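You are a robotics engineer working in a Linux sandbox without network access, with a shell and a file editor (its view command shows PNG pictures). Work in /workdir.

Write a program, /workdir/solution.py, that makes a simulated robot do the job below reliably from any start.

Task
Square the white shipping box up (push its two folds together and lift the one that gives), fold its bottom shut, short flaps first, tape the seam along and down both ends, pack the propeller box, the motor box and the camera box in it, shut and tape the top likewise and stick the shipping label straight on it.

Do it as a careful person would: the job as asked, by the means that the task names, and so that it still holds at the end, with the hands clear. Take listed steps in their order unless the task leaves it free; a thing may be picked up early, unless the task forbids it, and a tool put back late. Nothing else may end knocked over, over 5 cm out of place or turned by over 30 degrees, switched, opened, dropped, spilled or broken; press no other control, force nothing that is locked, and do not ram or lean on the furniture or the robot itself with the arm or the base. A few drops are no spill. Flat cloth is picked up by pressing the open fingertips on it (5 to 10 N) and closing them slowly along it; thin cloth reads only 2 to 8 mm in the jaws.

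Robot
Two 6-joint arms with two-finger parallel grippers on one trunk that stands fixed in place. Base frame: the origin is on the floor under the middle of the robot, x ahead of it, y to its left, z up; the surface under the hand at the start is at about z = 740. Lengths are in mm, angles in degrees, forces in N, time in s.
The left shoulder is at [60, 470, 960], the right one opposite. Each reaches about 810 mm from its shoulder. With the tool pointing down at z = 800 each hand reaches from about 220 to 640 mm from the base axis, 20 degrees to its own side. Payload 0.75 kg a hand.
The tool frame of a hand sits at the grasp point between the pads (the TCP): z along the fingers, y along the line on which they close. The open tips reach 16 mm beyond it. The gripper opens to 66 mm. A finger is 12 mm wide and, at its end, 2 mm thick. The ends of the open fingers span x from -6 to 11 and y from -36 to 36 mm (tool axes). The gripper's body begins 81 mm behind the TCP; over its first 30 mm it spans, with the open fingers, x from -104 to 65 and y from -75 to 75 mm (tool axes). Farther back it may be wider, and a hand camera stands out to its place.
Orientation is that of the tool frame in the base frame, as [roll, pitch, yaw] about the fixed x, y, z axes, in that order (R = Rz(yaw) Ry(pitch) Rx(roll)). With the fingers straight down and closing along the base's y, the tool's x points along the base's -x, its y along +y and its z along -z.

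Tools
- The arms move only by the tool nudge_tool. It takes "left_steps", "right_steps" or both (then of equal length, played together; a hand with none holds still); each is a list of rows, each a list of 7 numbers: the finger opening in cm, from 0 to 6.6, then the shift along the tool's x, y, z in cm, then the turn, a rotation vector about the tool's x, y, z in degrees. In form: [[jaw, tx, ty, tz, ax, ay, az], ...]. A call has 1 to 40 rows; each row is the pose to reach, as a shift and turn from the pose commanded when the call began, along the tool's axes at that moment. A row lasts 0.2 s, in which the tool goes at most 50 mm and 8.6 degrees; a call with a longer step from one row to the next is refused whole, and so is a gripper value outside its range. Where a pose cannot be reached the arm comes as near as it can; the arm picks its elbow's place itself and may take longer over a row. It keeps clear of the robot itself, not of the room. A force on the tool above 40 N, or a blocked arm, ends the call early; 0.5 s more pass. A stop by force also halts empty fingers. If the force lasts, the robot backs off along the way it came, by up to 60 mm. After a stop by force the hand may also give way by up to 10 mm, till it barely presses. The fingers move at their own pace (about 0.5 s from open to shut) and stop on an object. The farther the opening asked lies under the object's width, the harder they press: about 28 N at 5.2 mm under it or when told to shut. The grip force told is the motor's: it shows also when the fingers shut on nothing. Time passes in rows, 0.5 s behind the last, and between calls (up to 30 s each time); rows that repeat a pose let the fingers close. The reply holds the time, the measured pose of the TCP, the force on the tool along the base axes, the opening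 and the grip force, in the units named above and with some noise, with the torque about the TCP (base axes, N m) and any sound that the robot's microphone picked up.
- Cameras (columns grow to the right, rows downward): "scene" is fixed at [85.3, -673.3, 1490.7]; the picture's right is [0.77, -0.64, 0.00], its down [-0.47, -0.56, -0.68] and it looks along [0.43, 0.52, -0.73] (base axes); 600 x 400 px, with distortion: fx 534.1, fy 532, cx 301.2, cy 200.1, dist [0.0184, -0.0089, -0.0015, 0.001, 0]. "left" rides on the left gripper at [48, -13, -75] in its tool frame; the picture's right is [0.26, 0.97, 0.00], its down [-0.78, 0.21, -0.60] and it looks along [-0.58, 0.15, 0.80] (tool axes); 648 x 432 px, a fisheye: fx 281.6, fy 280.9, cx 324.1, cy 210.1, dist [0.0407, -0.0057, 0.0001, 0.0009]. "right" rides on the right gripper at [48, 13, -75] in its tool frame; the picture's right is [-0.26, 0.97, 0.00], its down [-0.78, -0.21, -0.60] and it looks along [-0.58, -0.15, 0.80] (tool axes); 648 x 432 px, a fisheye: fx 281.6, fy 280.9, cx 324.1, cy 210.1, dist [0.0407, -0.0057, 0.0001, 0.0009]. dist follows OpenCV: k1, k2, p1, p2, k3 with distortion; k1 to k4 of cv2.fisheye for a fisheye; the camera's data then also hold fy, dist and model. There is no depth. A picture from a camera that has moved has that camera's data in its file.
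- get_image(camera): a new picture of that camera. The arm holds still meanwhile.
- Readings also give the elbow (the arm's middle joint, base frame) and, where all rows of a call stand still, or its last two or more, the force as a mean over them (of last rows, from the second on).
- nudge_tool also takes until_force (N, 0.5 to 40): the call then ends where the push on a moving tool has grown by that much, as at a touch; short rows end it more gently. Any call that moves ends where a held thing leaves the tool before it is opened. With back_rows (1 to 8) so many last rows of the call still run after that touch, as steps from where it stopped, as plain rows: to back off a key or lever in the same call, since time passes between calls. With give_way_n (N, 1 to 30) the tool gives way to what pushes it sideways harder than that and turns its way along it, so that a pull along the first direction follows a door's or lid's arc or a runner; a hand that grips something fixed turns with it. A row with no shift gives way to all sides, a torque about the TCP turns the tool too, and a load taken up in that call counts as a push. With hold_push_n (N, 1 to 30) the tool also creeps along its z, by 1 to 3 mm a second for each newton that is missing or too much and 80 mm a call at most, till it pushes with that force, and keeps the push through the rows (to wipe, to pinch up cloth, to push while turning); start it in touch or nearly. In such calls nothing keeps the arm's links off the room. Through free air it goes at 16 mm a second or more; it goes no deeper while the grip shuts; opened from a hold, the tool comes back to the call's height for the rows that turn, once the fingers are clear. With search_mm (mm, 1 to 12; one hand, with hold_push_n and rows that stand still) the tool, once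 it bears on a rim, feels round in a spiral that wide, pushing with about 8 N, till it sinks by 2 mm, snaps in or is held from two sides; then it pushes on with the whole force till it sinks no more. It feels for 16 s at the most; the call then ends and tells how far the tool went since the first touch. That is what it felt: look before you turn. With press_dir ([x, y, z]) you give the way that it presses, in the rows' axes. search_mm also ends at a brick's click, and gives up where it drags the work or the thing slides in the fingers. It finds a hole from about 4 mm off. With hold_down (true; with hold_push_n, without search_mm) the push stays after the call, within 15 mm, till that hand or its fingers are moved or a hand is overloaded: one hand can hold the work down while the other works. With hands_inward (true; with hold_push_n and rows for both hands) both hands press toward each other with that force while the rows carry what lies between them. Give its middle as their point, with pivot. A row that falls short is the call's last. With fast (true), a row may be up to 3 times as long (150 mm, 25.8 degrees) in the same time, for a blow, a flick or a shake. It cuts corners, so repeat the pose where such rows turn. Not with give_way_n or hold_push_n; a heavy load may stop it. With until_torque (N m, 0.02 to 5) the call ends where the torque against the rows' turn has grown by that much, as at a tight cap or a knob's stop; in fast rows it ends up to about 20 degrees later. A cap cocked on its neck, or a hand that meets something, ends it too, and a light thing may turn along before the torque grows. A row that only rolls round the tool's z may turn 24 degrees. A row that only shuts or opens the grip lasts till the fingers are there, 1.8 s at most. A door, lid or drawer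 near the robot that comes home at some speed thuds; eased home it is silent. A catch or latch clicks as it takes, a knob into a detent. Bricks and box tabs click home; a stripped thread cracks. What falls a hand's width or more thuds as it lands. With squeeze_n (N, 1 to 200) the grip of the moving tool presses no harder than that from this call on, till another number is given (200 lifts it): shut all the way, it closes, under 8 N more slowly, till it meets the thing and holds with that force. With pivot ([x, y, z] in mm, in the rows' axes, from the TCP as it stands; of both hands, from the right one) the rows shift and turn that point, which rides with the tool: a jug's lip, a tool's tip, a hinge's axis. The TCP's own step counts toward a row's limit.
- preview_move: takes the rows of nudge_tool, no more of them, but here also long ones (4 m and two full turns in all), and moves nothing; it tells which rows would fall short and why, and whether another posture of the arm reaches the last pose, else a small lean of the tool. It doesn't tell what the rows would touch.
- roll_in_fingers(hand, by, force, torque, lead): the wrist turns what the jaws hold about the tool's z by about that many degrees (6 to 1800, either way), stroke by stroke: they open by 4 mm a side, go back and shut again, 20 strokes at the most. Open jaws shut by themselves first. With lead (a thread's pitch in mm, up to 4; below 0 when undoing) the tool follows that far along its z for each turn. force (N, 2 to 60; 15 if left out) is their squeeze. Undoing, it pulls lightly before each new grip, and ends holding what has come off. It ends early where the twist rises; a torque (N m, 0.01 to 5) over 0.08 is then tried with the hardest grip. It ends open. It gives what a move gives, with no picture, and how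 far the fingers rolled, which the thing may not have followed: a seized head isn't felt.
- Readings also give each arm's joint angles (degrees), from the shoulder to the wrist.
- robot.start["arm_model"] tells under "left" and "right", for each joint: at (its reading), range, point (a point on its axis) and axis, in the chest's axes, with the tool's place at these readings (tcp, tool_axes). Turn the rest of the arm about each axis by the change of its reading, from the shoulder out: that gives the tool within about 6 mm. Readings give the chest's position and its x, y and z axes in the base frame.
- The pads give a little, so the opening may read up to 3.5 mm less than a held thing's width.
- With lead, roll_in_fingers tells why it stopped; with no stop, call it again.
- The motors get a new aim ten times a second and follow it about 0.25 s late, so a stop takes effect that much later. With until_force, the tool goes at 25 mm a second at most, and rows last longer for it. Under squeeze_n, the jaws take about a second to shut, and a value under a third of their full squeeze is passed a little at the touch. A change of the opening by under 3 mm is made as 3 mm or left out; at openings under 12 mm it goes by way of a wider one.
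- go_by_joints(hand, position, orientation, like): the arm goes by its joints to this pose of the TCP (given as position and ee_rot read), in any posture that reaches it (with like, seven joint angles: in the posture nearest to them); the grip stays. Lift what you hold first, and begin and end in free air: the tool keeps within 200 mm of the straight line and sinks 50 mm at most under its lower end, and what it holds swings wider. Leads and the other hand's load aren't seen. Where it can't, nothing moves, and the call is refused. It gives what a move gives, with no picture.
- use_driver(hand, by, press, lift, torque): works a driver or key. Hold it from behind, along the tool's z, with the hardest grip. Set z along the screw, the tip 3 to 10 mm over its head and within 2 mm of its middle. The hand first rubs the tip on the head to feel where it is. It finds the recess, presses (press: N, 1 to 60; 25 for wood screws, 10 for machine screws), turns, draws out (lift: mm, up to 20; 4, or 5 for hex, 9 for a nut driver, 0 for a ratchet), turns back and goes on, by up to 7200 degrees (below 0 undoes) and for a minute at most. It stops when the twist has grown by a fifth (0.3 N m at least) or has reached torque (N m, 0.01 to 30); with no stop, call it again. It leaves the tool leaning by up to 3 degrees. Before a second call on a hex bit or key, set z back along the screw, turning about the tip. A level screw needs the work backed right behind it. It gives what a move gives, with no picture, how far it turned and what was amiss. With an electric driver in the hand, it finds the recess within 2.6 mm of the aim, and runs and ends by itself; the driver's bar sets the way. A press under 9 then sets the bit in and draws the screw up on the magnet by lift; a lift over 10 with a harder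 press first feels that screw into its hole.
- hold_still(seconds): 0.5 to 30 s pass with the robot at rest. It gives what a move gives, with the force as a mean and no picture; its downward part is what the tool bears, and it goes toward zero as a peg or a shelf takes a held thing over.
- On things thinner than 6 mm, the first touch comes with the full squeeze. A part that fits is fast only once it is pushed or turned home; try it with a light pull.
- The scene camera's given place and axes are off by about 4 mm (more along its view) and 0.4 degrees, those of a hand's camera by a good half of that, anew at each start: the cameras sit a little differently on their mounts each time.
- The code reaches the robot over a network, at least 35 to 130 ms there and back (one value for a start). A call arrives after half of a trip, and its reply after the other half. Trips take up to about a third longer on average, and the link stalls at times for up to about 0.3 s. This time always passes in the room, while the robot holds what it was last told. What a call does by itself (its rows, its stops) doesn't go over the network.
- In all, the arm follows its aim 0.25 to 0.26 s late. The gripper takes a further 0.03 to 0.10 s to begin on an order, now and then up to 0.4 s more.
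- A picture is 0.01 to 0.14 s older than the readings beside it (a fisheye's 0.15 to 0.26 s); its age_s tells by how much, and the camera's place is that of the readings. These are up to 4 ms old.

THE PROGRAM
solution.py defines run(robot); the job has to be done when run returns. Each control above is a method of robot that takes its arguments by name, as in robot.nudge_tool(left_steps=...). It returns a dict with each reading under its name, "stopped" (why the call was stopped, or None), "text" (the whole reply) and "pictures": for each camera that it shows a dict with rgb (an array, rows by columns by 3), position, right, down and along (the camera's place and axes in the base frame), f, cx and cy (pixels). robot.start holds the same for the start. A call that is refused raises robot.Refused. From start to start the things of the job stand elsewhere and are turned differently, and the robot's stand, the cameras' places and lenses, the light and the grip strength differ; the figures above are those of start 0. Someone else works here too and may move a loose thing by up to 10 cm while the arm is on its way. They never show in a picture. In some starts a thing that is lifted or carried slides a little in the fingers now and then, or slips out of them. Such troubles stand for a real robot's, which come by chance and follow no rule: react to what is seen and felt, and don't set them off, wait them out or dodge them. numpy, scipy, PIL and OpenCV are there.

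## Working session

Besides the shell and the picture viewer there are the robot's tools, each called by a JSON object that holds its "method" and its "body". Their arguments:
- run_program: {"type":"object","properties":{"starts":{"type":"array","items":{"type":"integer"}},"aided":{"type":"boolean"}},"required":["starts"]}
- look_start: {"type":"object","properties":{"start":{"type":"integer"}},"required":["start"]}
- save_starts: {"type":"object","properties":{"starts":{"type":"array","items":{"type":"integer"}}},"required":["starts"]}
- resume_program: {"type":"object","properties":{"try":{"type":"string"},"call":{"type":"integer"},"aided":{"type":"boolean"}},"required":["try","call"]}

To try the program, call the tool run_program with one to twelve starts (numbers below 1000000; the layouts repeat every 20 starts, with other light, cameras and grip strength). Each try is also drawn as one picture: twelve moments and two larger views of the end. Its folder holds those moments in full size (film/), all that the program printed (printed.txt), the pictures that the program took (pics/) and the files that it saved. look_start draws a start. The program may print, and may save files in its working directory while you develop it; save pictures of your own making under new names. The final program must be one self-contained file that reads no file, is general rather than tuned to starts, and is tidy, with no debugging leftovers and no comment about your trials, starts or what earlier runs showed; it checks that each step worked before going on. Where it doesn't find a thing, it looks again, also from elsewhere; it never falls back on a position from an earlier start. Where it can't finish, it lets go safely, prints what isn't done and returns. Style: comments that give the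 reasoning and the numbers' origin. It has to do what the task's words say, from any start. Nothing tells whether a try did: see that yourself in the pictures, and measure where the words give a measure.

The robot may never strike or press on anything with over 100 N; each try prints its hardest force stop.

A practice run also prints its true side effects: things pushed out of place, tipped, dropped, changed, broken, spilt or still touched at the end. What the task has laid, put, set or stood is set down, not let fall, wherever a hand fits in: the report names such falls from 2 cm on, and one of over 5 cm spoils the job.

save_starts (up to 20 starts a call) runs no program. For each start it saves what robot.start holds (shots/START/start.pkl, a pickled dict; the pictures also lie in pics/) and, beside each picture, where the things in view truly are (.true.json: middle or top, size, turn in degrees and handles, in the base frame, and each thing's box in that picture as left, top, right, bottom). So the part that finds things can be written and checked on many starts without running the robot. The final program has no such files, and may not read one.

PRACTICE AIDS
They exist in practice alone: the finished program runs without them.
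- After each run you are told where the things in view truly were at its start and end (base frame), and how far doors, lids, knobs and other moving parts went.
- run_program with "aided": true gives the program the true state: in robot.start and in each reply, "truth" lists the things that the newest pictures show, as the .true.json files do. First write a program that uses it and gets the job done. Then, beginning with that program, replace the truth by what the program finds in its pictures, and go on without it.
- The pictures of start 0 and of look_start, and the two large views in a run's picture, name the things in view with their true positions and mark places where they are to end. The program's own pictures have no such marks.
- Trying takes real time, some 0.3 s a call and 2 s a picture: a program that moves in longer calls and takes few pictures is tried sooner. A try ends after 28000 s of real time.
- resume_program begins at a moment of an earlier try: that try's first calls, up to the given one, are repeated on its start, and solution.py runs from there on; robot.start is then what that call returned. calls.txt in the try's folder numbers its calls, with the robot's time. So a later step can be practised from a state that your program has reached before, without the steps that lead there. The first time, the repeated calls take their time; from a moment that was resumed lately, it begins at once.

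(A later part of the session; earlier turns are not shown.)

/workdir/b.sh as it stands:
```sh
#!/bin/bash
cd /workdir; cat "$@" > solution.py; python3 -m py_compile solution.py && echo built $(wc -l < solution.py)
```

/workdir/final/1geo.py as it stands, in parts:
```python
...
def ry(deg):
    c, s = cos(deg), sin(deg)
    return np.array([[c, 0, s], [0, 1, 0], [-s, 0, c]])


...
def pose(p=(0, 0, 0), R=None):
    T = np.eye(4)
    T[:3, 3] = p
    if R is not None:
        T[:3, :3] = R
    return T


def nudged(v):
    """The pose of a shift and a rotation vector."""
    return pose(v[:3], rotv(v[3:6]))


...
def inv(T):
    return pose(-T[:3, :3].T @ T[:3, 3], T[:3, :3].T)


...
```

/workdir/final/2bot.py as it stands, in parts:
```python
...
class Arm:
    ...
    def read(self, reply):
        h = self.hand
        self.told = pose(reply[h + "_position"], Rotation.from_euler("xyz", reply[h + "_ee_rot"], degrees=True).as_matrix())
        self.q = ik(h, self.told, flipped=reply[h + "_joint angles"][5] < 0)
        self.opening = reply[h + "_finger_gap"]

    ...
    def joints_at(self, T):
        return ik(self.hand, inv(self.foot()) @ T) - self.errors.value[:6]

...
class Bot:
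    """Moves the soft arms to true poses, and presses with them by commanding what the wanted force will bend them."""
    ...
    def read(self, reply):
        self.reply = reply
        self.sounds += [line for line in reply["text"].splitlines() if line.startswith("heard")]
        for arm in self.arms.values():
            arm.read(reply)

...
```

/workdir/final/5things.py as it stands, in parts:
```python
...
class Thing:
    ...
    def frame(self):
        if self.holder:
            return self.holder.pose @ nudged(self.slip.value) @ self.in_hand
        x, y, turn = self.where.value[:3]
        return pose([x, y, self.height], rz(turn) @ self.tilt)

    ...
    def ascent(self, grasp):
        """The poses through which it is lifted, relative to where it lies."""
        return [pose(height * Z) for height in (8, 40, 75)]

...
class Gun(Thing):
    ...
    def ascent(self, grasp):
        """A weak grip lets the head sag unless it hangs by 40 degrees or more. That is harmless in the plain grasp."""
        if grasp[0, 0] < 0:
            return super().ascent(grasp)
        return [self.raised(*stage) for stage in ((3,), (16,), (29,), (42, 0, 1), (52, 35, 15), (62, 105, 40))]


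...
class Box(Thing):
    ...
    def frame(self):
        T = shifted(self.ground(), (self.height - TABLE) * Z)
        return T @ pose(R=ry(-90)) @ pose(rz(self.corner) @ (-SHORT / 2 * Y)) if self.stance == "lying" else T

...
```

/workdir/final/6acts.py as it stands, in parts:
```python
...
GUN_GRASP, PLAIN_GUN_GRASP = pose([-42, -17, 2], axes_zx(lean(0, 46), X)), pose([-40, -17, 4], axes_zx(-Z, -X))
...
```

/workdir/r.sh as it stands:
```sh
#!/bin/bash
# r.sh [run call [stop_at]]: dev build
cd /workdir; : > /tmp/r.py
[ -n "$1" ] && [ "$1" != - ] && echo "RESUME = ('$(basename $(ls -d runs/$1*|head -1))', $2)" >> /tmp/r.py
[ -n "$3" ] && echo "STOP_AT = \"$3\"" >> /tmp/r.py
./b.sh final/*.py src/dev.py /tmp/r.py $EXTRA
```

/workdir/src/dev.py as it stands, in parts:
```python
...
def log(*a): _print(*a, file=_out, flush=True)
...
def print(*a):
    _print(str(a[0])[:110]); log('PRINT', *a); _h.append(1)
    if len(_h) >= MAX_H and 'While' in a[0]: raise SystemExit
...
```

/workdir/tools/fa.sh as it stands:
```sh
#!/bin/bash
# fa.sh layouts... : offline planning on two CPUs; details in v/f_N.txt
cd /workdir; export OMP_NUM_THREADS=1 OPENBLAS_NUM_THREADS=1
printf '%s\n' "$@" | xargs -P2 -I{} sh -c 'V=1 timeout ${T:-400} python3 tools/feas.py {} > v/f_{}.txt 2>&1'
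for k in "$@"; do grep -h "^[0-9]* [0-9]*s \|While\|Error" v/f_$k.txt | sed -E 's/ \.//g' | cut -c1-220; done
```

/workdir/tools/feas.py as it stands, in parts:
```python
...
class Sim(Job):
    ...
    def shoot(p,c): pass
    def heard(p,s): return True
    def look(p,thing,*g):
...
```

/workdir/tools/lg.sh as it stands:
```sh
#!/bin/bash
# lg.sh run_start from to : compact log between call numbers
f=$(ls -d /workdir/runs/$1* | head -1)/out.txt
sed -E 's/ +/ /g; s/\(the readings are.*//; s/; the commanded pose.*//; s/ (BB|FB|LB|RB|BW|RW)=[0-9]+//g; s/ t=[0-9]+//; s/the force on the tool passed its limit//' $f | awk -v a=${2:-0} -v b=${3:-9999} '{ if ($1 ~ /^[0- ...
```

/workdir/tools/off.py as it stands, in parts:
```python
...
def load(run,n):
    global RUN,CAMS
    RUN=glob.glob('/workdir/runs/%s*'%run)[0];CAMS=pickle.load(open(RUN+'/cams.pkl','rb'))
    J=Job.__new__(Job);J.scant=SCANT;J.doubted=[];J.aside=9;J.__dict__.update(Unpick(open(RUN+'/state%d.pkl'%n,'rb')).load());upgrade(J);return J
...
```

{"method": "run_program", "body": {"starts": [44], "aided": true}}

```text
start 44: the program ran to its end; ended at 1443 s after 856 calls; force stops 0; side effects: none; picture: runs/159_start44/film.png
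truly, at the start (base frame, mm): white shipping box middle [436.0, -221.0, 742.0], turned -79.0 degrees; propeller box middle [444.0, -9.0, 755.0], turned -91.0 degrees; white shipping box inside top [392.0, -229.0, 818.0], turned -79.0 degrees; motor box middle [323.0, -36.0, 760.0], turned -28.0 degrees; camera box middle [382.0, 144.0, 757.0], turned -2.0 degrees; shipping label middle [527.0, 34.0, 815.0], turned -80.0 degrees; white shipping box back bottom flap middle [376.0, -384.0, 751.0], turned to 0.0 degrees (shut 90.0, open 0.0); white shipping box back wall middle [464.0, -368.0, 751.0], turned to 178.0 degrees (shut 90.0, open 0.0); white shipping box right bottom flap middle [387.0, -418.0, 744.0], turned to -0.0 degrees (shut 90.0, open 0.0); label feeder middle [553.0, 38.0, 777.0], turned -80.0 degrees; white shipping box front bottom flap middle [349.0, -237.0, 742.0], turned to 0.0 degrees (shut 90.0, open 0.0); white shipping box right wall middle [470.0, -403.0, 744.0], turned to 2.0 degrees (shut 90.0, open 0.0); white shipping box left bottom flap middle [346.0, -202.0, 748.0], turned to 0.0 degrees (shut 90.0, open 0.0); white shipping box left wall middle [430.0, -186.0, 748.0], turned to 2.0 degrees (shut 90.0, open 0.0); white shipping box back top flap middle [551.0, -352.0, 751.0], turned to 0.0 degrees (shut 90.0, open 0.0); white shipping box right top flap middle [554.0, -387.0, 744.0], turned to -0.0 degrees (shut 90.0, open 0.0)
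truly, at the end (base frame, mm): white shipping box middle [331.0, -190.0, 793.0], turned 135.0 degrees; shipping label middle [404.0, -110.0, 845.0], turned -135.0 degrees; nose camera middle [331.0, 480.0, 750.0], turned -90.0 degrees; green clip-in battery middle [430.0, 447.0, 754.0], turned -90.0 degrees; purple flight controller middle [330.0, 550.0, 745.0], turned -90.0 degrees; blue tape gun middle [549.0, -549.0, 769.0], turned -4.0 degrees; top plate middle [433.0, 540.0, 747.0], turned -90.0 degrees; speed controller deck middle [375.0, 660.0, 752.0], turned -90.0 degrees
truly, parts that move: white shipping box back bottom flap turns from 90 (shut) to 0 (open) degrees: 0 at the start, -1.5 to 90.4 on the way, 90 at the end; white shipping box back wall turns from 90 (shut) to 0 (open) degrees: 178 at the start, 48.3 to 178 on the way, 92.6 at the end; white shipping box right bottom flap turns from 90 (shut) to 0 (open) degrees: -0 at the start, -0.8 to 154.4 on the way, 89.7 at the end; white shipping box front bottom flap turns from 90 (shut) to 0 (open) degrees: 0 at the start, -1.5 to 90.4 on the way, 90 at the end; white shipping box right wall turns from 90 (shut) to 0 (open) degrees: 2 at the start, 2 to 131.7 on the way, 87.4 at the end; white shipping box left bottom flap turns from 90 (shut) to 0 (open) degrees: 0 at the start, -0.7 to 154.3 on the way, 89.7 at the end; white shipping box left wall turns from 90 (shut) to 0 (open) degrees: 2 at the start, 2 to 131.7 on the way, 87.4 at the end; white shipping box back top flap turns from 90 (shut) to 0 (open) degrees: 0 at the start, -65 to 90.3 on the way, 90.1 at the end
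While trying to pack the motor box: the motor box seems to have been moved.
The box is packed, taped and labelled.
```

```bash
cd /workdir && W=150 tools/lg.sh 159_start44 | tail -70; cat v/fa_all.txt
```

```text
 384 look on flaps [365.5 -72.5 58.7 87.3] fl [90. 90. 91. 89.] met 0.72 | off [-0.3 2.8 -0.5] yaw -32.0 tilt 90 LW=87
 tape ###########+... ##########+.... ##################################### facing 0.67 -0.47
STEP 394 turn the box over cpu=43
 394 flip shippi room 19 (50, -30)
 share (5, 2, 8) 54 0.00
 425 look on bottom [365.7 -69.2 57.9 92.6] fl [ 1. -0. 2. 3.] met 0.68 | off [-0.2 2. 0.2] yaw 148.0 tilt 90 LW=87
STEP 425 bend the long top flaps out cpu=45
 425 pick camera room 46 ()
 434 put camera room 17 ()
 443 carry shippi room 17 ((0, 0),) [360. -18. 39. 92.6]
 464 look on bottom [360. -17.1 39.2 92.4] fl [1. 1. 2. 3.] met 0.70 | off [-0.4 1.9 0.2] yaw 129.0 tilt 90 LW=87
 464 flare shippi room 16 ((12, 12),)
 483 look on bottom [361.5 -17.5 38.3 92.2] fl [ 1. 1. -32. -31.] met 0.64 | off [-0.9 2.6 0.2] yaw 128.0 tilt 90 BT=-32 FT=-32 LW=87
STEP 483 pack the propeller box cpu=49
 483 pick propel room 13 ()
 495 stow shippi room 16 ()
 share 2 651 0.23
 512 look on bottom [361.6 -17.6 38.3 92.2] fl [ 1. 1. -32. -32.] met 0.64 | off [-0.8 2.6 0.2] yaw 128.0 tilt 90 BT=-32 FT=-32 LW=87
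STEP 512 pack the motor box cpu=50
 512 pick motor room 39 ()
PRINT While trying to pack the motor box: the motor box seems to have been moved.
 522 look on bottom [361.6 -17.6 38.3 92.2] fl [ 1. 0. -32. -31.] met 0.67 | off [-0.8 2.6 0.2] yaw 128.0 tilt 90 BT=-32 FT=-32 LW=87
 share 3 651 0.00
 527 look motor box [549.6 242.9 760. ] -89.2 met 0.70 | off [-2.4 3.9 0. ] yaw 0.0 tilt 0
STEP 527 pack the motor box cpu=51
 527 pick motor room 66 ()
 538 stow shippi room 27 ()
 share 3 651 0.26
 556 look on bottom [361.7 -17.3 38.4 92.3] fl [ 1. 1. -32. -31.] met 0.64 | off [-0.6 2.7 0.2] yaw 128.0 tilt 90 BT=-32 FT=-32 LW=87
STEP 556 pack the camera box cpu=52
 556 pick camera room 14 ()
 573 stow shippi room 37 ()
 share 4 651 0.12
 592 look on bottom [361.4 -17.6 38.3 92.2] fl [ 1. 1. -32. -31.] met 0.65 | off [-1.1 2.7 0.2] yaw 128.0 tilt 90 BT=-32 FT=-32 LW=87
STEP 592 fold the top's short flaps cpu=54
 592 carry shippi room 22 ((0, 0),) [387. -99. 48. 92.2]
 613 look on bottom [386.6 -99.1 47.9 92.6] fl [ 0. 0. -32. -30.] met 0.75 | off [-0.3 1.7 0.2] yaw 138.0 tilt 90 BT=-32 FT=-32 LW=87
 613 crease shippi room 19 ((2, 12),)
 call 622 STOP stopped in row 2 (left hand): the held thing left the tool
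 call 626 STOP stopped in row 5 (right hand): the held thing left the tool
 636 look on bottom [385.5 -99.9 47.3 92.5] fl [ 86. 86. -32. -30.] met 0.75 | off [-1.1 2.5 0.2] yaw 137.0 tilt 90 BT=-32 FT=-32 LT=92 LW=87 RT=89
STEP 636 fold the top's long flaps cpu=58
 636 fold shippi room 39 ((35, 35),)
 655 look on bottom [ 383.1 -102.9 47.6 92.7] fl [86. 86. 46. 45.] met 0.74 | off [-1. 2.1 0.2] yaw 138.0 tilt 90 BT=46 FT=46 LT=91 LW=87 RT=89
STEP 655 tape the top cpu=60
 655 pick tape g room 28 ()
 670 tape shippi room 19 (66, 25)
 681 hold tape gun [ 550.7 -252.3 925.5] 110.4 met 0.86 | off [-0.3 2.7 -4.5] yaw 114.0 tilt 94 moved [-0.3 0. -1.4] [0. 6.3 0. ]
 heard 686:rip, snap, rip 687:snap, rip, rip 690:rip 691:rip 695:rip, rip, rip, rip 696:rip 703:rip 705:rip, snap, rip 709:snap
 710 put tape g room 11 ()
 730 look on bottom [ 384.5 -105.1 47.6 92.6] fl [90. 90. 91. 90.] met 0.75 | off [-0.6 2. 0.2] yaw 138.0 tilt 90 BT=90 FT=90 LT=91 LW=88 RT=90
 tape ############### ############### ##################################### facing 0.67 -0.47
STEP 740 stick the label on cpu=64
 740 shove shippi room 33 (90, 65, -30) [ 384.5 -132.1 47.6 92.6]
 771 look on bottom [ 381.3 -130.1 44.8 92.6] fl [90. 90. 91. 90.] met 0.78 | off [-0.6 3.4 0.2] yaw 135.0 tilt 90 BT=90 FT=90 LT=91 LW=88 RT=90
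 771 peel label room 12 ()
 784 stick shippi room 41 (0,)
 share (5, 2, 8) 54 0.74
 825 look on bottom [ 381.9 -129.8 45.2 92.5] fl [90. 90. 91. 90.] met 0.76 | off [-0.9 3.5 -0.8] yaw 135.0 tilt 90 BT=90 FT=90 LT=91 LW=87 RT=90
 share (5, 2, 8) 18 0.00
STEP 825 put the tape gun back cpu=67
 825 pick tape g room 77 ()
 835 put tape g room 85 ()
 836 hold tape gun [ 456.8 -697.6 831.5] 13.3 met 0.62 | off [1.8 2.4 4.5] yaw 13.0 tilt 24 moved [ 0. 0. -0.7] [ 0. -23.5 0. ]
 838 hold tape gun [ 555.9 -543.6 834.7] -3.1 met 0.62 | off [-6.1 3.4 5.7] yaw -3.0 tilt 23 moved [-2. 0. 2.1] [ 0. -22.3 0. ]
 call 839 STOP ["right hand out of reach, approached as far as the arm can: row 4 (row 4: the arm can't take that pose from this posture;"]
 854 look tape gun [ 549.4 -545. 769. ] -3.0 met 0.82 | off [0.4 4. 0. ] yaw -4.0 tilt 0
PRINT The box is packed, taped and labelled.
 call 856 STOP ['right hand out of reach, approached as far as the arm can: row 2 (row 2: joint 5 at its end (1 is at the shoulder); shor']
END 856 cpu=69
IndexError: tuple index out of range
IndexError: tuple index out of range
IndexError: tuple index out of range
IndexError: tuple index out of range
IndexError: tuple index out of range
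IndexError: tuple index out of range
IndexError: tuple index out of range
IndexError: tuple index out of range
IndexError: tuple index out of range
IndexError: tuple index out of range
IndexError: tuple index out of range
IndexError: tuple index out of range
IndexError: tuple index out of range
IndexError: tuple index out of range
IndexError: tuple index out of range
IndexError: tuple index out of range
IndexError: tuple index out of range
IndexError: tuple index out of range
IndexError: tuple index out of range
IndexError: tuple index out of range
```

View /workdir/runs/159_start44/film.png

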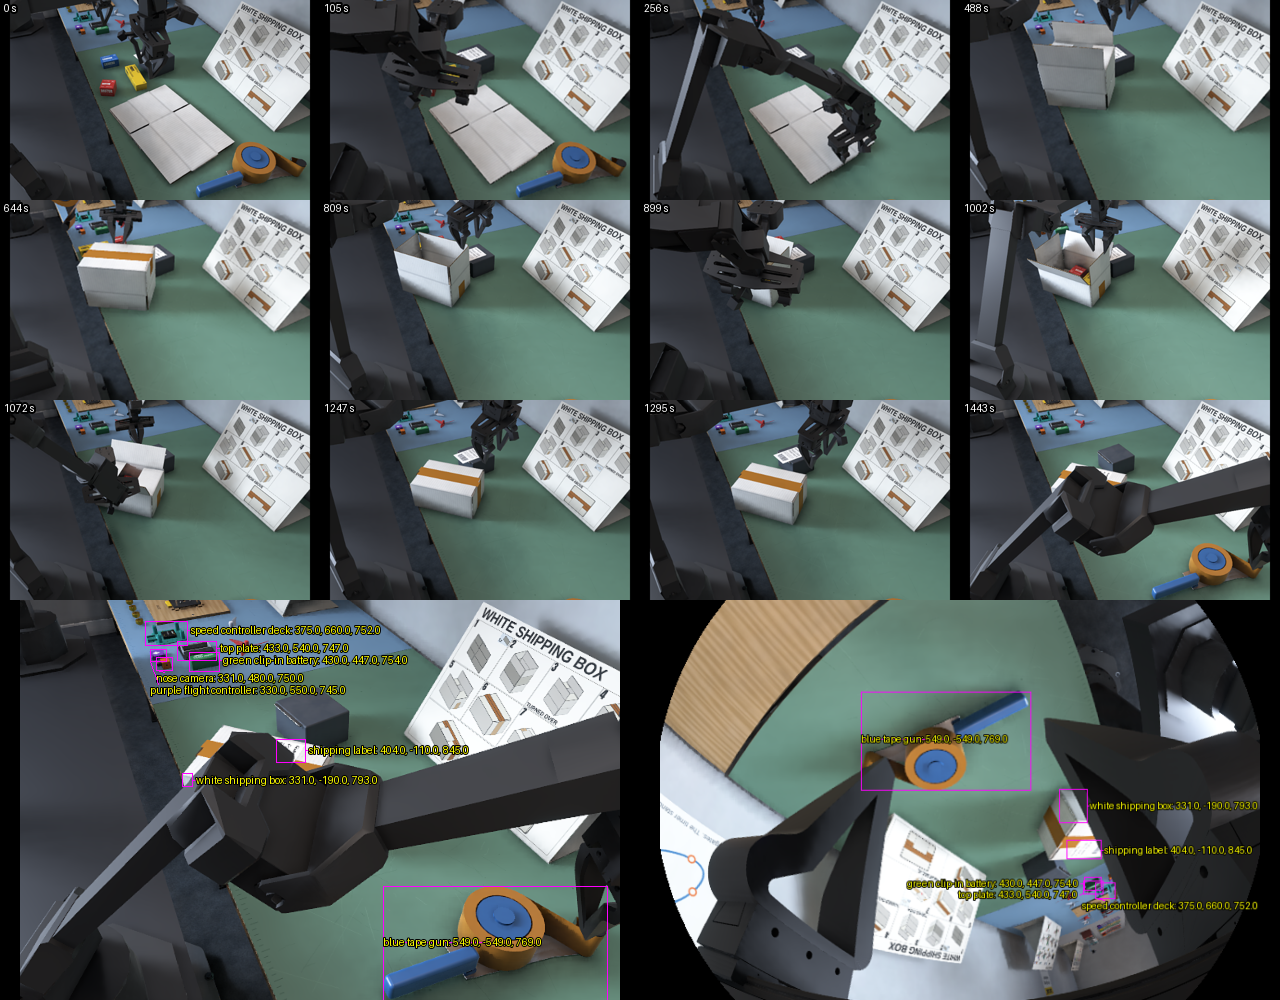

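```bash
cd /workdir && tail -5 v/f_20.txt; grep -h "heard" runs/14[135]*/out.txt runs/159*/out.txt | cut -c1-200; sed -n 835,842p runs/159_start44/calls.txt | cut -c1-300; cat final/2bot.py
```

```text
    ~~~~~~~^^^^^^^^^^^^^^^^^^^
  File "/workdir/tools/feas.py", line 43, in do
    if action is pick and thing in p.wares: p.log[-1]+='[%s%.0f%s]'%(args[0][0],np.degrees(np.arccos(-args[1][2,2]))*np.sign(1),'/%d'%args[2] if args[2] else '') if args[0]=='right' or args[2] or -args[1][2,2]<0.9 else ''
                                                                                                                                                                                         ~~~~^^^
IndexError: tuple index out of range
    heard 456:rip 458:rip, rip 461:rip 462:rip 466:rip, rip, rip, rip 467:rip 474:rip 476:rip 480:snap
    heard 821:rip 823:rip, rip 827:rip 829:rip 831:rip, rip, rip, rip 841:rip 844:rip 850:rip 854:snap
    heard 307:rip 309:rip, rip, rip 313:rip 317:rip, rip, rip, rip 318:rip 324:rip 326:rip 330:snap
    heard 670:rip 672:rip, rip, rip 673:rip 675:rip 676:rip, rip 680:rip, rip, rip, rip 681:rip 687:rip 689:rip, snap, rip 693:snap
    heard 265:rip 267:rip, rip 268:rip 270:rip 271:rip 275:rip, rip, rip, rip 276:rip 282:rip 284:rip 288:snap
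    heard 609:rip 611:rip, rip, rip 615:rip 619:rip, rip, rip, rip 620:rip 627:rip 629:rip, snap, rip 633:snap
    heard 273:rip 275:rip, rip, rip 279:rip 283:rip, rip, rip, rip 284:rip 291:rip 293:rip 297:snap
    heard 569:rip 571:rip, rip 572:rip 575:rip 579:rip, rip, rip, rip 580:rip 586:rip 588:rip, snap, rip 589:rip 592:snap
    heard 321:rip 323:rip 324:snap 326:rip 327:rip, rip 330:rip 331:rip 335:rip, rip, rip, rip 338:rip 344:rip 346:rip 350:snap
    heard 645:rip 646:rip 648:rip 650:rip 654:rip, rip, rip, rip 655:rip 661:rip 662:rip 663:rip, snap, rip 667:snap
    heard 320:rip 322:rip, rip, rip 326:rip 330:rip, rip, rip, rip 331:rip 338:rip 340:rip 344:snap
    heard 625:rip 627:rip, rip 628:rip 630:rip 631:rip 634:rip 635:rip, rip, rip, rip 636:rip 642:rip 644:rip, snap, rip 648:snap
    heard 340:rip 342:rip, rip 343:rip 345:rip 346:rip 350:rip, rip, rip, rip 351:rip 357:rip 359:rip 363:snap
    heard 655:rip 657:rip, rip, rip 661:rip, rip 665:rip, rip, rip, rip 672:rip 674:rip, snap, rip 678:snap
    heard 403:rip 405:rip, rip, rip 409:rip 413:rip, rip, rip, rip 414:rip 421:rip 423:rip 427:snap
    heard 486:rip 488:rip, rip 489:rip 492:rip 496:rip, rip, rip, rip 497:rip 504:rip 506:rip 510:snap
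    heard 570:rip 572:rip, rip, rip 576:rip 580:rip, rip, rip, rip 581:rip 588:rip 590:rip 594:snap
    heard 653:rip 655:rip, rip, rip 659:rip 663:rip, rip, rip, rip 664:rip 670:rip 672:rip 676:snap
    heard 327:rip 329:rip, rip 330:rip 332:rip 333:rip 337:rip, rip, rip, rip 338:rip 345:rip 347:rip 351:snap
    heard 652:rip 654:rip, rip 657:rip 658:rip 662:rip, rip, rip, rip 663:rip 671:rip 672:rip 673:rip, snap, rip 677:snap
    heard 328:rip 348:snap
    heard 349:rip 351:rip, rip, rip 354:rip 355:rip 359:rip, rip, rip, rip 360:rip 367:rip 369:rip 373:snap
    heard 662:rip 664:rip, rip, rip 668:rip 672:rip, rip, rip, rip 673:rip 679:rip 681:rip, snap, rip 685:snap
    heard 570:rip 571:rip, rip 574:rip 575:rip 579:rip, rip, rip, rip 580:rip 587:rip 589:rip 593:snap
    heard 1010:rip 1012:rip, rip 1013:rip 1016:rip 1020:rip, rip, rip, rip 1021:rip 1027:rip 1029:rip, snap, rip 1033:snap
    heard 333:rip 334:rip, rip 337:rip 338:rip 342:rip, rip, rip, rip 343:rip 350:rip 351:rip 358:rip 362:snap
    heard 686:rip, snap, rip 687:snap, rip, rip 690:rip 691:rip 695:rip, rip, rip, rip 696:rip 703:rip 705:rip, snap, rip 709:snap
835 1418.5 s nudge_tool
836 1418.6 s get_image
837 1421.5 s nudge_tool
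838 1421.6 s get_image
839 1423.4 s nudge_tool
840 1424.2 s nudge_tool
841 1425.1 s nudge_tool
842 1425.9 s nudge_tool


# A joint comes to rest short of its command: by its friction in the way it last turned, and by what its soft
# drive yields to a torque. Both were measured on the arms (degrees; degrees per N m).
FRICTION = vec(0.15, 0.5, 0.42, 0.19, 0.26, 0.2)
FRICTION_PER_NM = vec(0, 0.088, 0, 0, 0, 0)
YIELD_PER_NM = vec(0.3, 0.205, 0.085, 0.54, 0.25, 1.1)
OPEN, FINGERTIP = 66.0, vec(3.5, 0, 16)


def joint_torques(points, axes, at, force, last=5):
    """Torques (N m) that a force at a point puts on the joints up to `last`."""
    torques = np.einsum("ij,ij->i", np.cross(at - points, force), axes) / 1000
    torques[last + 1:] = 0
    return torques


class Arm:
    """One arm. `q` are its joints as read; poses are true ones, corrected by the errors that the pictures showed."""

    def __init__(self, hand):
        self.hand = hand
        # Zero errors of the six joints, then the shift and the tilt of the arm's foot (it dips a little forward).
        self.errors = Unknown([1, 1, 1, 3, 3, 3, 4, 4, 3, 0.3, 0.3], [0] * 9 + [0.1, 0.4])
        self.q = self.told = self.opening = self.cmd = self.goal = self.held = None
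        self.way, self.trim, self.push = np.zeros(6), np.zeros(6), np.zeros(3)
        self.jaw = self.jaw_sent = OPEN

    def read(self, reply):
        h = self.hand
        self.told = pose(reply[h + "_position"], Rotation.from_euler("xyz", reply[h + "_ee_rot"], degrees=True).as_matrix())
        self.q = ik(h, self.told, flipped=reply[h + "_joint angles"][5] < 0)
        self.opening = reply[h + "_finger_gap"]

    def foot(self):
        errors, shoulder = self.errors.value, SHOULDER[self.hand]
        R = rotv([errors[9], errors[10], 0])
        return pose(shoulder + errors[6:9] - R @ shoulder, R)

    def pose_at(self, q):
        return self.foot() @ fk(self.hand, q + self.errors.value[:6])

    def joints_at(self, T):
        return ik(self.hand, inv(self.foot()) @ T) - self.errors.value[:6]

    @property
    def pose(self):
        return self.pose_at(self.q)

    def command(self, q, before, push):
        """The pose to command so that the joints come from `before` to q and press with `push` there."""
        self.way = np.where(np.abs(q - before) > 0.03, np.sign(q - before), self.way)
        T, points, axes = chain(self.hand, q)
        weights = [((points[1] + points[2]) / 2, 0.8, 1), ((points[2] + points[3]) / 2, 0.7, 2), (apply(T, [-12, 0, -110]), 0.9, 5)]
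        tip = apply(T, FINGERTIP)
        if self.held:
            weights.append((apply(T @ self.held.in_hand, self.held.middle), self.held.mass, 5))
            tip = apply(T @ self.held.in_hand, self.held.tip)
        torque = sum(joint_torques(points, axes, at, -9.81 * kg * Z, last) for at, kg, last in weights)
        torque -= joint_torques(points, axes, tip, push)
        friction = FRICTION + FRICTION_PER_NM * np.abs(torque)
        return fk(self.hand, q + self.way * friction - YIELD_PER_NM * torque + self.trim)


def subdivide(starts, paths, step, turn):
    """Cuts the hands' paths alike into pieces of at most `step` mm and `turn` degrees."""
    before, rows = dict(starts), {h: [] for h in paths}
    for k in range(len(next(iter(paths.values())))):
        n = max(int(np.ceil(max(np.array(gap(before[h], paths[h][k])) / [step, turn]) - 1e-3)) for h in paths) or 1
        for h in paths:
            rows[h] += [blend(before[h], paths[h][k], (i + 1) / n) for i in range(n)]
            before[h] = paths[h][k]
    return rows


def as_lists(poses):
    return {h: p if isinstance(p, list) else [p] for h, p in poses.items()}


class Bot:
    """Moves the soft arms to true poses, and presses with them by commanding what the wanted force will bend them."""

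    def __init__(self, robot):
        self.robot, self.sounds = robot, []
        self.arms = {h: Arm(h) for h in HANDS}
        self.read(robot.start)

    def read(self, reply):
        self.reply = reply
        self.sounds += [line for line in reply["text"].splitlines() if line.startswith("heard")]
        for arm in self.arms.values():
            arm.read(reply)

    def listen(self):
        self.sounds = []

    def heard(self, sound):
        return any(sound in line for line in self.sounds)

    def take_over(self):
        """Rows count from the commanded poses, which no reading tells and a stop resets: command ones that hold the arms."""
        for h, arm in self.arms.items():
            arm.way, arm.trim = np.zeros(6), np.zeros(6)
            arm.cmd = arm.command(arm.q, arm.q, arm.push)
            try:
                self.read(self.robot.go_by_joints(
                    hand=h, position=arm.cmd[:3, 3].tolist(), like=np.insert(arm.q * MIRROR[h], 2, 0).tolist(),
                    orientation=Rotation.from_matrix(arm.cmd[:3, :3]).as_euler("xyz", degrees=True).tolist()))
            except self.robot.Refused:
                arm.cmd = arm.told
            arm.goal = arm.pose

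    def send(self, commands, wait):
        """Plays commanded poses and then `wait` rows at rest. Gives the reason if the robot stopped on the way."""
        rows = subdivide({h: self.arms[h].cmd for h in commands}, commands, 49, 8.5)
        rows = {h: r + r[-1:] * wait for h, r in rows.items()}
        for first in range(0, len(next(iter(rows.values()))), 40):
            steps = {}
            for h in rows:
                arm, part = self.arms[h], rows[h][first:first + 40]
                shifts = [inv(arm.cmd) @ T for T in part]
                steps[h + "_steps"] = [[arm.jaw / 10, *(D[:3, 3] / 10).tolist(), *logr(D[:3, :3]).tolist()] for D in shifts]
                arm.cmd, arm.jaw_sent = part[-1], arm.jaw
            self.read(self.robot.nudge_tool(**steps))
            stopped = self.reply["stopped"]
            if stopped:
                self.take_over()
                return stopped
        return None

    def follow(self, joint_rows, push=None, squeeze=0, wait=1):
        """Takes the arms through rows of joint angles. Within three rows they take up a push, and a squeeze toward each other.

        The force is reckoned from the motors, and friction alone can trip its stop: then the rest goes at half speed.
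        """
        for _ in range(3):
            commands = {}
            tips = {h: [apply(self.arms[h].pose_at(q), FINGERTIP) for q in rows] for h, rows in joint_rows.items() if squeeze}
            for h, rows in joint_rows.items():
                arm = self.arms[h]
                before, commands[h] = arm.q, []
                for k, q in enumerate(rows):
                    wanted = (push or {}).get(h, np.zeros(3)) + (squeeze and squeeze * unit(tips[other(h)][k] - tips[h][k]))
                    share = min(1.0, (k + 1) / min(3, len(rows)))
                    commands[h].append(arm.command(q, before, arm.push + share * (wanted - arm.push)))
                    before = np.where(np.abs(q - before) > 0.03, q, before)
                arm.goal, arm.push = arm.pose_at(rows[-1]), wanted
            stopped = self.send(commands, wait)
            for arm in self.arms.values():
                if arm.held and arm.opening < arm.held.width - 8:
                    raise Hindered(f"the {arm.held.name} has left the fingers")
            if not stopped:
                return
            k = np.argmin(sum(np.abs(np.array(rows) - self.arms[h].q).sum(axis=1) for h, rows in joint_rows.items()))
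            rest = {h: [self.arms[h].q] + rows[k:] for h, rows in joint_rows.items()}
            joint_rows = {h: [q for a, b in zip(rows, rows[1:]) for q in ((a + b) / 2, b)] for h, rows in rest.items()}
        raise Hindered(stopped)

    def move(self, step=25, turn=6, push=None, squeeze=0, wait=1, **poses):
        """Moves the hands on straight lines through one pose each, or through lists of as many poses."""
        rows = subdivide({h: self.arms[h].goal for h in poses}, as_lists(poses), step, turn)
        self.follow({h: [self.arms[h].joints_at(T) for T in rows[h]] for h in rows}, push, squeeze, wait)

    def settle(self, *hands, tolerance=1.0):
        """In free air: trims the commands until the hands are where they were sent. Straight moves keep the trim."""
        for _ in range(5):
            commands = {}
            for h in hands:
                arm = self.arms[h]
                far, turned = gap(arm.pose, arm.goal)
                if far > tolerance or turned > 0.7 * tolerance:
                    q = arm.joints_at(arm.goal)
                    short = q - arm.q
                    arm.trim = np.clip(arm.trim + np.where(short * arm.way > 0, 0.9, 0.4) * short * (np.abs(short) > 0.03), -2, 2)
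                    commands[h] = [arm.command(q, arm.q, arm.push)]
            if not commands:
                return
            if self.send(commands, wait=0):
                raise Hindered("a hand met something")

    def jaws(self, **openings):
        """Sets the openings that the jaws take with the next move."""
        for h, opening in openings.items():
            self.arms[h].jaw = opening

    def grip(self, **openings):
        """Opens or shuts the jaws with the hands still. Card that gives way can stop the call; then it is repeated."""
        self.jaws(**openings)
        still = {h: [self.arms[h].cmd] for h in openings if openings[h] != self.arms[h].jaw_sent}
        if still and self.send(still, wait=2):
            self.send({h: [self.arms[h].cmd] for h in still}, wait=2)
```

```bash
cd /workdir && python3 - <<'E'
import re
s=open('tools/feas.py').read()
a=s.index("        if action is pick and thing in p.wares:"); b=s.index("\n",a)
s=s[:a]+"        if action is pick and thing in p.wares and (args[0]=='right' or -args[1][2,2]<0.9): p.log[-1]+='[%s%.0f]'%(args[0][0],np.degrees(np.arccos(-args[1][2,2])))"+s[b:]
s=s.replace("def heard(p,s): return True","def heard(p,s): return s=='rip'")
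open('tools/feas.py','w').write(s)
E
(tools/fa.sh $(seq 20 39) > v/fa_all.txt 2>&1 &) ; grep -n "call 839\|call 856" runs/159_start44/out.txt | cut -c1-400; ls runs/159_start44 | head -50; sed -n 1,110p final/1geo.py | grep -n "def ik" ; sed -n '/^def ik/,/^$/p' final/1geo.py; grep -n "Q_MIN\b.*=\|Q_MAX\b.*=" final/1geo.py
```

```text
105:  call 839 STOP  ["right hand out of reach, approached as far as the arm can: row 4 (row 4: the arm can't take that pose from this posture;"]
108:  call 856 STOP  ['right hand out of reach, approached as far as the arm can: row 2 (row 2: joint 5 at its end (1 is at the shoulder); shor']
calls.txt
cams.pkl
film
film.png
out.txt
pics
printed.txt
solution.py
start.pkl
state199.pkl
state217.pkl
state238.pkl
state279.pkl
state298.pkl
state394.pkl
state425.pkl
state483.pkl
state51.pkl
state512.pkl
state527.pkl
state556.pkl
state592.pkl
state636.pkl
state655.pkl
state740.pkl
state825.pkl
state83.pkl
def ik(hand, T, flipped=False):
    """Elbow-up joint angles for a tool pose. The wrist bends one way only, so no path crosses its singularity."""
    w = T[:3, 3] - T[:3, 2] * HAND - SHOULDER[hand]
    q1 = np.degrees(np.arctan2(w[1], w[0]))
    d, a = np.linalg.norm(w), np.linalg.norm(UPPER)
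    bend = np.arccos(np.clip((d * d - a * a - FORE ** 2) / (2 * a * FORE), -1, 1))
    lean = np.arctan2(np.hypot(w[0], w[1]), w[2]) - np.arctan2(FORE * np.sin(bend), a + FORE * np.cos(bend))
    off = np.arctan2(UPPER[0], UPPER[2])
    q2, q3 = np.degrees(lean - off), np.degrees(bend + off)
    W = (rz(q1) @ ry(q2 + q3)).T @ T[:3, :3]
    sign = -1 if flipped else 1
    q4 = np.degrees(np.arctan2(sign * W[1, 2], sign * W[0, 2]))
    q5 = sign * np.degrees(np.arccos(np.clip(W[2, 2], -1, 1)))
    V = (rz(q4) @ ry(q5)).T @ W
    return vec(q1, q2, q3, q4, q5, np.degrees(np.arctan2(V[1, 0], V[0, 0])))
158:Q_MIN, Q_MAX = vec(-120, -95, 22, -168, 8, -168), vec(120, 68, 168, 168, 121, 168)
```

```bash
cd /workdir && cat tools/off.py | head -40; sed -n 80,140p src/dev.py
```

```text
"""offline view of a run: J=load(run,state); shot(n); draw(shots,things)"""
import sys,pickle,glob,json,os
from PIL import Image,ImageDraw
for f in sorted(glob.glob('/workdir/final/[1-9]*.py')): exec(compile(open(f).read(),f,'exec'))
np.set_printoptions(suppress=True,linewidth=200,precision=1)
class Unpick(pickle.Unpickler):
    def persistent_load(s,k): return None if k=='robot' else globals()[k]
def load(run,n):
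    global RUN,CAMS
    RUN=glob.glob('/workdir/runs/%s*'%run)[0];CAMS=pickle.load(open(RUN+'/cams.pkl','rb'))
    J=Job.__new__(Job);J.scant=SCANT;J.doubted=[];J.aside=9;J.__dict__.update(Unpick(open(RUN+'/state%d.pkl'%n,'rb')).load());upgrade(J);return J
def shot(n):
    cam,T,*B=CAMS[n];P=sorted((p for p in glob.glob(RUN+'/pics/*.png') if '/000_' not in p),key=lambda p:int(p.split('/')[-1].split('_')[0]));f=P[sorted(CAMS).index(n)-len(CAMS)][:-4];assert f.endswith(cam),(f,cam);pic=json.load(open(f+'.json'));pic['rgb']=np.array(Image.open(f+'.png').convert('RGB'))
    pic.setdefault('model','pinhole')
    s=Shot(pic,lambda:T,[],B[0] if B else np.array([[0,0,-9000,1.]]));s.n=n;return s
PAL=np.array([(0,110,0),(255,255,255),(255,255,0),(255,0,0),(0,0,255),(255,140,0),(90,90,90),(0,0,0),(140,80,20)],np.uint8)
def draw(shots,things,others=(),kinds=True,cols=None,reach=3,out='/workdir/v/m.png',crop=None):
    rows=[]
    for s in shots:
        im=s.rgb.copy();pts=[]
        for t,(solid,P,N,off) in edge_matches(s,things,others,reach).items():
            for p,o in zip(s.pixels(P),off):
                if np.isfinite(p).all(): cv2.circle(im,(int(round(p[0])),int(round(p[1]))),1,(0,255,255) if abs(o)<1.5 else (255,0,255),-1);pts.append(p)
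        ims=[im]+([PAL[s.kind]] if kinds else [])
        if crop and pts:
            c=np.clip(np.mean(pts,axis=0),crop/2,np.array(im.shape[1::-1])-crop/2).astype(int);ims=[i[c[1]-crop//2:c[1]+crop//2,c[0]-crop//2:c[0]+crop//2] for i in ims]
        else: ims=[np.pad(i,((0,432-i.shape[0]),(0,648-i.shape[1]),(0,0))) for i in ims]
        ims[0]=cv2.putText(np.ascontiguousarray(ims[0]),str(s.n),(3,14),0,0.5,(255,255,0));rows.append(np.hstack(ims))
    cols=cols or 1;rows+=[rows[0]*0]*(-len(rows)%cols)
    Image.fromarray(np.vstack([np.hstack(rows[k:k+cols]) for k in range(0,len(rows),cols)])).save(out)
exec(open('/workdir/tools/why.py').read())
def upgrade(job):
    for t in [job.gun, job.gun_home]:
        if t.stance is None: t.rest('plate')
    for w in job.wares:
        if w.stance is None: w.__dict__.update({k: v for k, v in Ware(w.name, tuple(int(x) for x in w.size), w.shapes[0][1], w.slot).__dict__.items() if k in ('colour', 'stances', 'stance')})
        log(' ', n, action.__name__, thing.name[:6], *(['room %.0f' % b.room, b.way] if b else ['NO ROOM']), *[a.where.value for a in args if isinstance(a, Box)])
        if b and b.room < 4: why(s, s.space([thing, *touching]), action, thing, *args, *b.way, top=2, print=lambda *a: log('     ', *a))
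        try: super().do(action, thing, *args, touching=touching)
        finally:
            if s.robot.heard: log('    heard', ' '.join(s.robot.heard)); s.robot.heard = []
    def dump(s): pickle.dump(s.__dict__.get('cams'), open('cams.pkl', 'wb'))
    def attempt(s, name, act):
        with open('state%d.pkl' % s.n(), 'wb') as f: Pick(f).dump(s.__dict__)
        log('STEP', s.n(), name, 't=%.0f cpu=%.0f' % (s.robot.t, time.process_time()))
        if name == STOP_AT: raise SystemExit
        return super().attempt(name, act)
    def take_over(s):
        if not (RESUME and s.n() == RESUME[1]): super().take_over()
    def work(s):
        if RESUME: s.gun_home = s.home
        super().work()
    def survey(s):
        if RESUME: return
        super().survey()
        log('  survey', *['%.2f' % t.met for t in s.things[:6]], s.box.where.value, *[s.arms[h].errors.value[:6] for h in HANDS])
STOP_AT = None
exec(open('/workdir/tools/why.py').read())
def run(robot):
    if not RESUME: pickle.dump({k: v if k != 'pictures' else {c: {a: b for a, b in p.items() if a != 'rgb'} for c, p in v.items()} for k, v in robot.start.items()}, open('start.pkl', 'wb'))
    job = Dev.__new__(Dev) if RESUME else Dev(Count(robot))
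    if RESUME:
        d = Unpick(open('/workdir/runs/%s/state%d.pkl' % RESUME, 'rb')).load(); d['robot'] = Count(robot); job.__dict__.update(dict(sounds=[], scant=SCANT, doubted=[], aside=9), **d); job.robot.n = RESUME[1]
        for a in job.arms.values(): a.jaw_sent = a.jaw
        Dev.home = job.gun_home; upgrade(job)
    try: job.run()
    except SystemExit: pass
    except Exception: log(traceback.format_exc())
    job.dump(); log('END', job.n(), 't=%.0f cpu=%.0f' % (job.robot.t, time.process_time()))
def upgrade(job):
    for t in [job.gun, job.gun_home]:
        if t.stance is None: t.rest('plate')
    for w in job.wares:
        if w.stance is None: w.__dict__.update({k: v for k, v in Ware(w.name, tuple(int(x) for x in w.size), w.shapes[0][1], w.slot).__dict__.items() if k in ('colour', 'stances', 'stance')})
```

```bash
cd /workdir && cat > /tmp/a.py <<'E'
exec(open('/workdir/tools/off.py').read())
J=load('159',825)
arm=J.arms['right']
for n in sorted(CAMS):
    if n>=825 and CAMS[n][0]=='right':
        T=CAMS[n][1]@inv(nudged(J.seats['right'].value))@inv(J.mounts['right'])
        print(n,T[:3,3],T[:3,2],arm.joints_at(T))
print(J.gun_home.where.value, J.gun.where.value)
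for droop in (0,-10,-22.3):
  grasp=PLAIN_GUN_GRASP@pose(R=ry(droop))
  place=J.gun_home.frame()
  print(droop)
  for T in J.gun.ascent(grasp): print('  ',arm.joints_at(place@T@grasp),(place@T@grasp)[:3,3])
  print('  ',arm.joints_at(place@grasp))
E
python3 /tmp/a.py; sed -n '/def ascent/,/^$/p' final/5things.py; sed -n 150,197p final/1geo.py
```

```text
825 [ 438.5 -347.6 1045.8] [-0.1  0.2 -1. ] [  12.3    7.5   83.6   10.5   89.8 -109.8]
829 [ 418.9 -719.1  846.7] [-0. -0. -1.] [-34.2  25.3  96.1  -1.8  59.  -47.6]
831 [ 422.8 -722.7  817.7] [ 0.  0. -1.] [-34.5  29.1  96.   -1.3  55.2 -49.8]
834 [ 424.1 -723.9  772.3] [-0. -0. -1.] [-34.3  34.7  96.6  -1.9  49.  -49.4]
836 [ 424.9 -722.6  847.8] [ 0.  0. -1.] [-34.3  26.2  94.3  -1.4  59.7 -49.8]
838 [ 520.7 -558.7  849.8] [ 0.4 -0.  -0.9] [-11.7  20.4 106.7   4.   32.6 -15.1]
854 [ 453.9 -746.  1042.3] [-0.   0.2 -1. ] [ -37.8   32.2   46.3    6.6  108.7 -112. ]
[ 561.8 -544.1   -3.1] [ 456.6 -696.1   11.4]
0
   [-10.5  37.4  89.1  -1.8  53.7  -9.4] [ 520.9 -558.9  781. ]
   [-10.5  33.9  88.4  -1.8  58.   -9.4] [ 520.9 -558.9  813. ]
   [-10.4  30.5  86.8  -1.8  63.   -9.4] [ 520.9 -558.9  848. ]
   [-10.5  38.3  89.2  -1.8  52.7  -9.4]
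-10
   [-11.1  32.7  99.    0.5  38.6 -11.7] [ 520.9 -558.9  781. ]
   [-11.1  28.9  98.3   0.3  43.2 -11.4] [ 520.9 -558.9  813. ]
   [-11.1  25.1  96.8   0.1  48.4 -11.1] [ 520.9 -558.9  848. ]
   [-11.1  33.8  99.    0.6  37.6 -11.7]
-22.3
   [-11.9  29.  109.6   8.7  19.9 -20. ] [ 520.9 -558.9  781. ]
   [-11.9  24.6 109.2   6.7  24.7 -17.9] [ 520.9 -558.9  813. ]
   [-11.9  20.2 107.9   5.2  30.2 -16.2] [ 520.9 -558.9  848. ]
   [-11.9  30.1 109.6   9.3  18.7 -20.7]
    def ascent(self, grasp):
        """The poses through which it is lifted, relative to where it lies."""
        return [pose(height * Z) for height in (8, 40, 75)]

    def ascent(self, grasp):
        """A weak grip lets the head sag unless it hangs by 40 degrees or more. That is harmless in the plain grasp."""
        if grasp[0, 0] < 0:
            return super().ascent(grasp)
        return [self.raised(*stage) for stage in ((3,), (16,), (29,), (42, 0, 1), (52, 35, 15), (62, 105, 40))]

# ---------------------------------------------------------------------------------------------------------------
# The arms

# Link lengths as they follow from robot.start["arm_model"]; the left arm is the right one's mirror.
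SHOULDER = {"left": vec(60, 470, 960), "right": vec(60, -470, 960)}
MIRROR = {"left": vec(-1, 1, 1, -1, 1, -1), "right": np.ones(6)}
UPPER, FORE, HAND = vec(59.55, 0, 300), 300.0, 199.7
# The joints' ranges less a reserve for sag, friction and zero errors; elbow and wrist stay clear of being straight.
Q_MIN, Q_MAX = vec(-120, -95, 22, -168, 8, -168), vec(120, 68, 168, 168, 121, 168)


def other(hand):
    return HANDS[hand == "left"]


def chain(hand, q):
    """Tool pose, and a point on and the direction of each joint's axis."""
    R1 = rz(q[0])
    R2 = R1 @ ry(q[1])
    R3 = R2 @ ry(q[2])
    R4 = R3 @ rz(q[3])
    R6 = R4 @ ry(q[4]) @ rz(q[5])
    s = SHOULDER[hand]
    e = s + R2 @ UPPER
    w = e + R3[:, 2] * FORE
    return (pose(w + R6[:, 2] * HAND, R6), np.array([s, s, e, w, w, w]),
            np.array([Z, R1[:, 1], R1[:, 1], R3[:, 2], R4[:, 1], R6[:, 2]]))


def fk(hand, q):
    return chain(hand, q)[0]


def ik(hand, T, flipped=False):
    """Elbow-up joint angles for a tool pose. The wrist bends one way only, so no path crosses its singularity."""
    w = T[:3, 3] - T[:3, 2] * HAND - SHOULDER[hand]
    q1 = np.degrees(np.arctan2(w[1], w[0]))
    d, a = np.linalg.norm(w), np.linalg.norm(UPPER)
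    bend = np.arccos(np.clip((d * d - a * a - FORE ** 2) / (2 * a * FORE), -1, 1))
    lean = np.arctan2(np.hypot(w[0], w[1]), w[2]) - np.arctan2(FORE * np.sin(bend), a + FORE * np.cos(bend))
    off = np.arctan2(UPPER[0], UPPER[2])
    q2, q3 = np.degrees(lean - off), np.degrees(bend + off)
    W = (rz(q1) @ ry(q2 + q3)).T @ T[:3, :3]
    sign = -1 if flipped else 1
    q4 = np.degrees(np.arctan2(sign * W[1, 2], sign * W[0, 2]))
    q5 = sign * np.degrees(np.arccos(np.clip(W[2, 2], -1, 1)))
    V = (rz(q4) @ ry(q5)).T @ W
    return vec(q1, q2, q3, q4, q5, np.degrees(np.arctan2(V[1, 0], V[0, 0])))
```

```bash
cd /workdir && cat > /tmp/j.py <<'E'
_read = Bot.read
def _r(self, reply):
    _read(self, reply)
    log('   j', getattr(self.robot,'n',0), reply['right_joint angles'], reply['right_position'], [l[:400] for l in reply['text'].split('\n') if 'reach' in l])
Bot.read = _r
E
EXTRA="/tmp/j.py" ./r.sh 159 825
```

```text
built 2580
```

{"method": "resume_program", "body": {"try": "159_start44", "call": 825, "aided": true}}

```text
start 44: the program ran to its end; ended at 1444 s after 33 calls; force stops 0; side effects: none; picture: runs/160_start44/film.png
truly, at the start (base frame, mm): white shipping box middle [436.0, -221.0, 742.0], turned -79.0 degrees; propeller box middle [444.0, -9.0, 755.0], turned -91.0 degrees; white shipping box inside top [392.0, -229.0, 818.0], turned -79.0 degrees; motor box middle [323.0, -36.0, 760.0], turned -28.0 degrees; camera box middle [382.0, 144.0, 757.0], turned -2.0 degrees; shipping label middle [527.0, 34.0, 815.0], turned -80.0 degrees; white shipping box back bottom flap middle [376.0, -384.0, 751.0], turned to 0.0 degrees (shut 90.0, open 0.0); white shipping box back wall middle [464.0, -368.0, 751.0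], turned to 178.0 degrees (shut 90.0, open 0.0); white shipping box right bottom flap middle [387.0, -418.0, 744.0], turned to -0.0 degrees (shut 90.0, open 0.0); label feeder middle [553.0, 38.0, 777.0], turned -80.0 degrees; white shipping box front bottom flap middle [349.0, -237.0, 742.0], turned to 0.0 degrees (shut 90.0, open 0.0); white shipping box right wall middle [470.0, -403.0, 744.0], turned to 2.0 degrees (shut 90.0, open 0.0); white shipping box left bottom flap middle [346.0, -202.0, 748.0], turned to 0.0 degrees (shut 90.0, open 0.0); white shipping box left wall middle [430.0, -186.0, 748.0], turned to 2.0 degrees (shut 90.0, open 0.0); white shipping box back top flap middle [551.0, -352.0, 751.0], turned to 0.0 degrees (shut 90.0, open 0.0); white shipping box right top flap middle [554.0, -387.0, 744.0], turned to -0.0 degrees (shut 90.0, open 0.0)
truly, at the end (base frame, mm): white shipping box middle [331.0, -190.0, 793.0], turned 135.0 degrees; shipping label middle [404.0, -110.0, 845.0], turned -135.0 degrees; nose camera middle [331.0, 480.0, 750.0], turned -90.0 degrees; blue tape gun middle [546.0, -550.0, 769.0], turned -4.0 degrees; purple flight controller middle [330.0, 550.0, 745.0], turned -90.0 degrees; green clip-in battery middle [430.0, 447.0, 754.0], turned -90.0 degrees; top plate middle [433.0, 540.0, 747.0], turned -90.0 degrees; speed controller deck middle [375.0, 660.0, 752.0], turned -90.0 degrees
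truly, parts that move: white shipping box back bottom flap turns from 90 (shut) to 0 (open) degrees: 0 at the start, -1.5 to 90.4 on the way, 89.9 at the end; white shipping box back wall turns from 90 (shut) to 0 (open) degrees: 178 at the start, 48.3 to 178 on the way, 92.6 at the end; white shipping box right bottom flap turns from 90 (shut) to 0 (open) degrees: -0 at the start, -0.8 to 154.4 on the way, 89.7 at the end; white shipping box front bottom flap turns from 90 (shut) to 0 (open) degrees: 0 at the start, -1.5 to 90.4 on the way, 89.9 at the end; white shipping box right wall turns from 90 (shut) to 0 (open) degrees: 2 at the start, 2 to 131.7 on the way, 87.4 at the end; white shipping box left bottom flap turns from 90 (shut) to 0 (open) degrees: 0 at the start, -0.7 to 154.3 on the way, 89.7 at the end; white shipping box left wall turns from 90 (shut) to 0 (open) degrees: 2 at the start, 2 to 131.7 on the way, 87.4 at the end; white shipping box back top flap turns from 90 (shut) to 0 (open) degrees: 0 at the start, -65 to 90.3 on the way, 90.1 at the end
The box is packed, taped and labelled.
```

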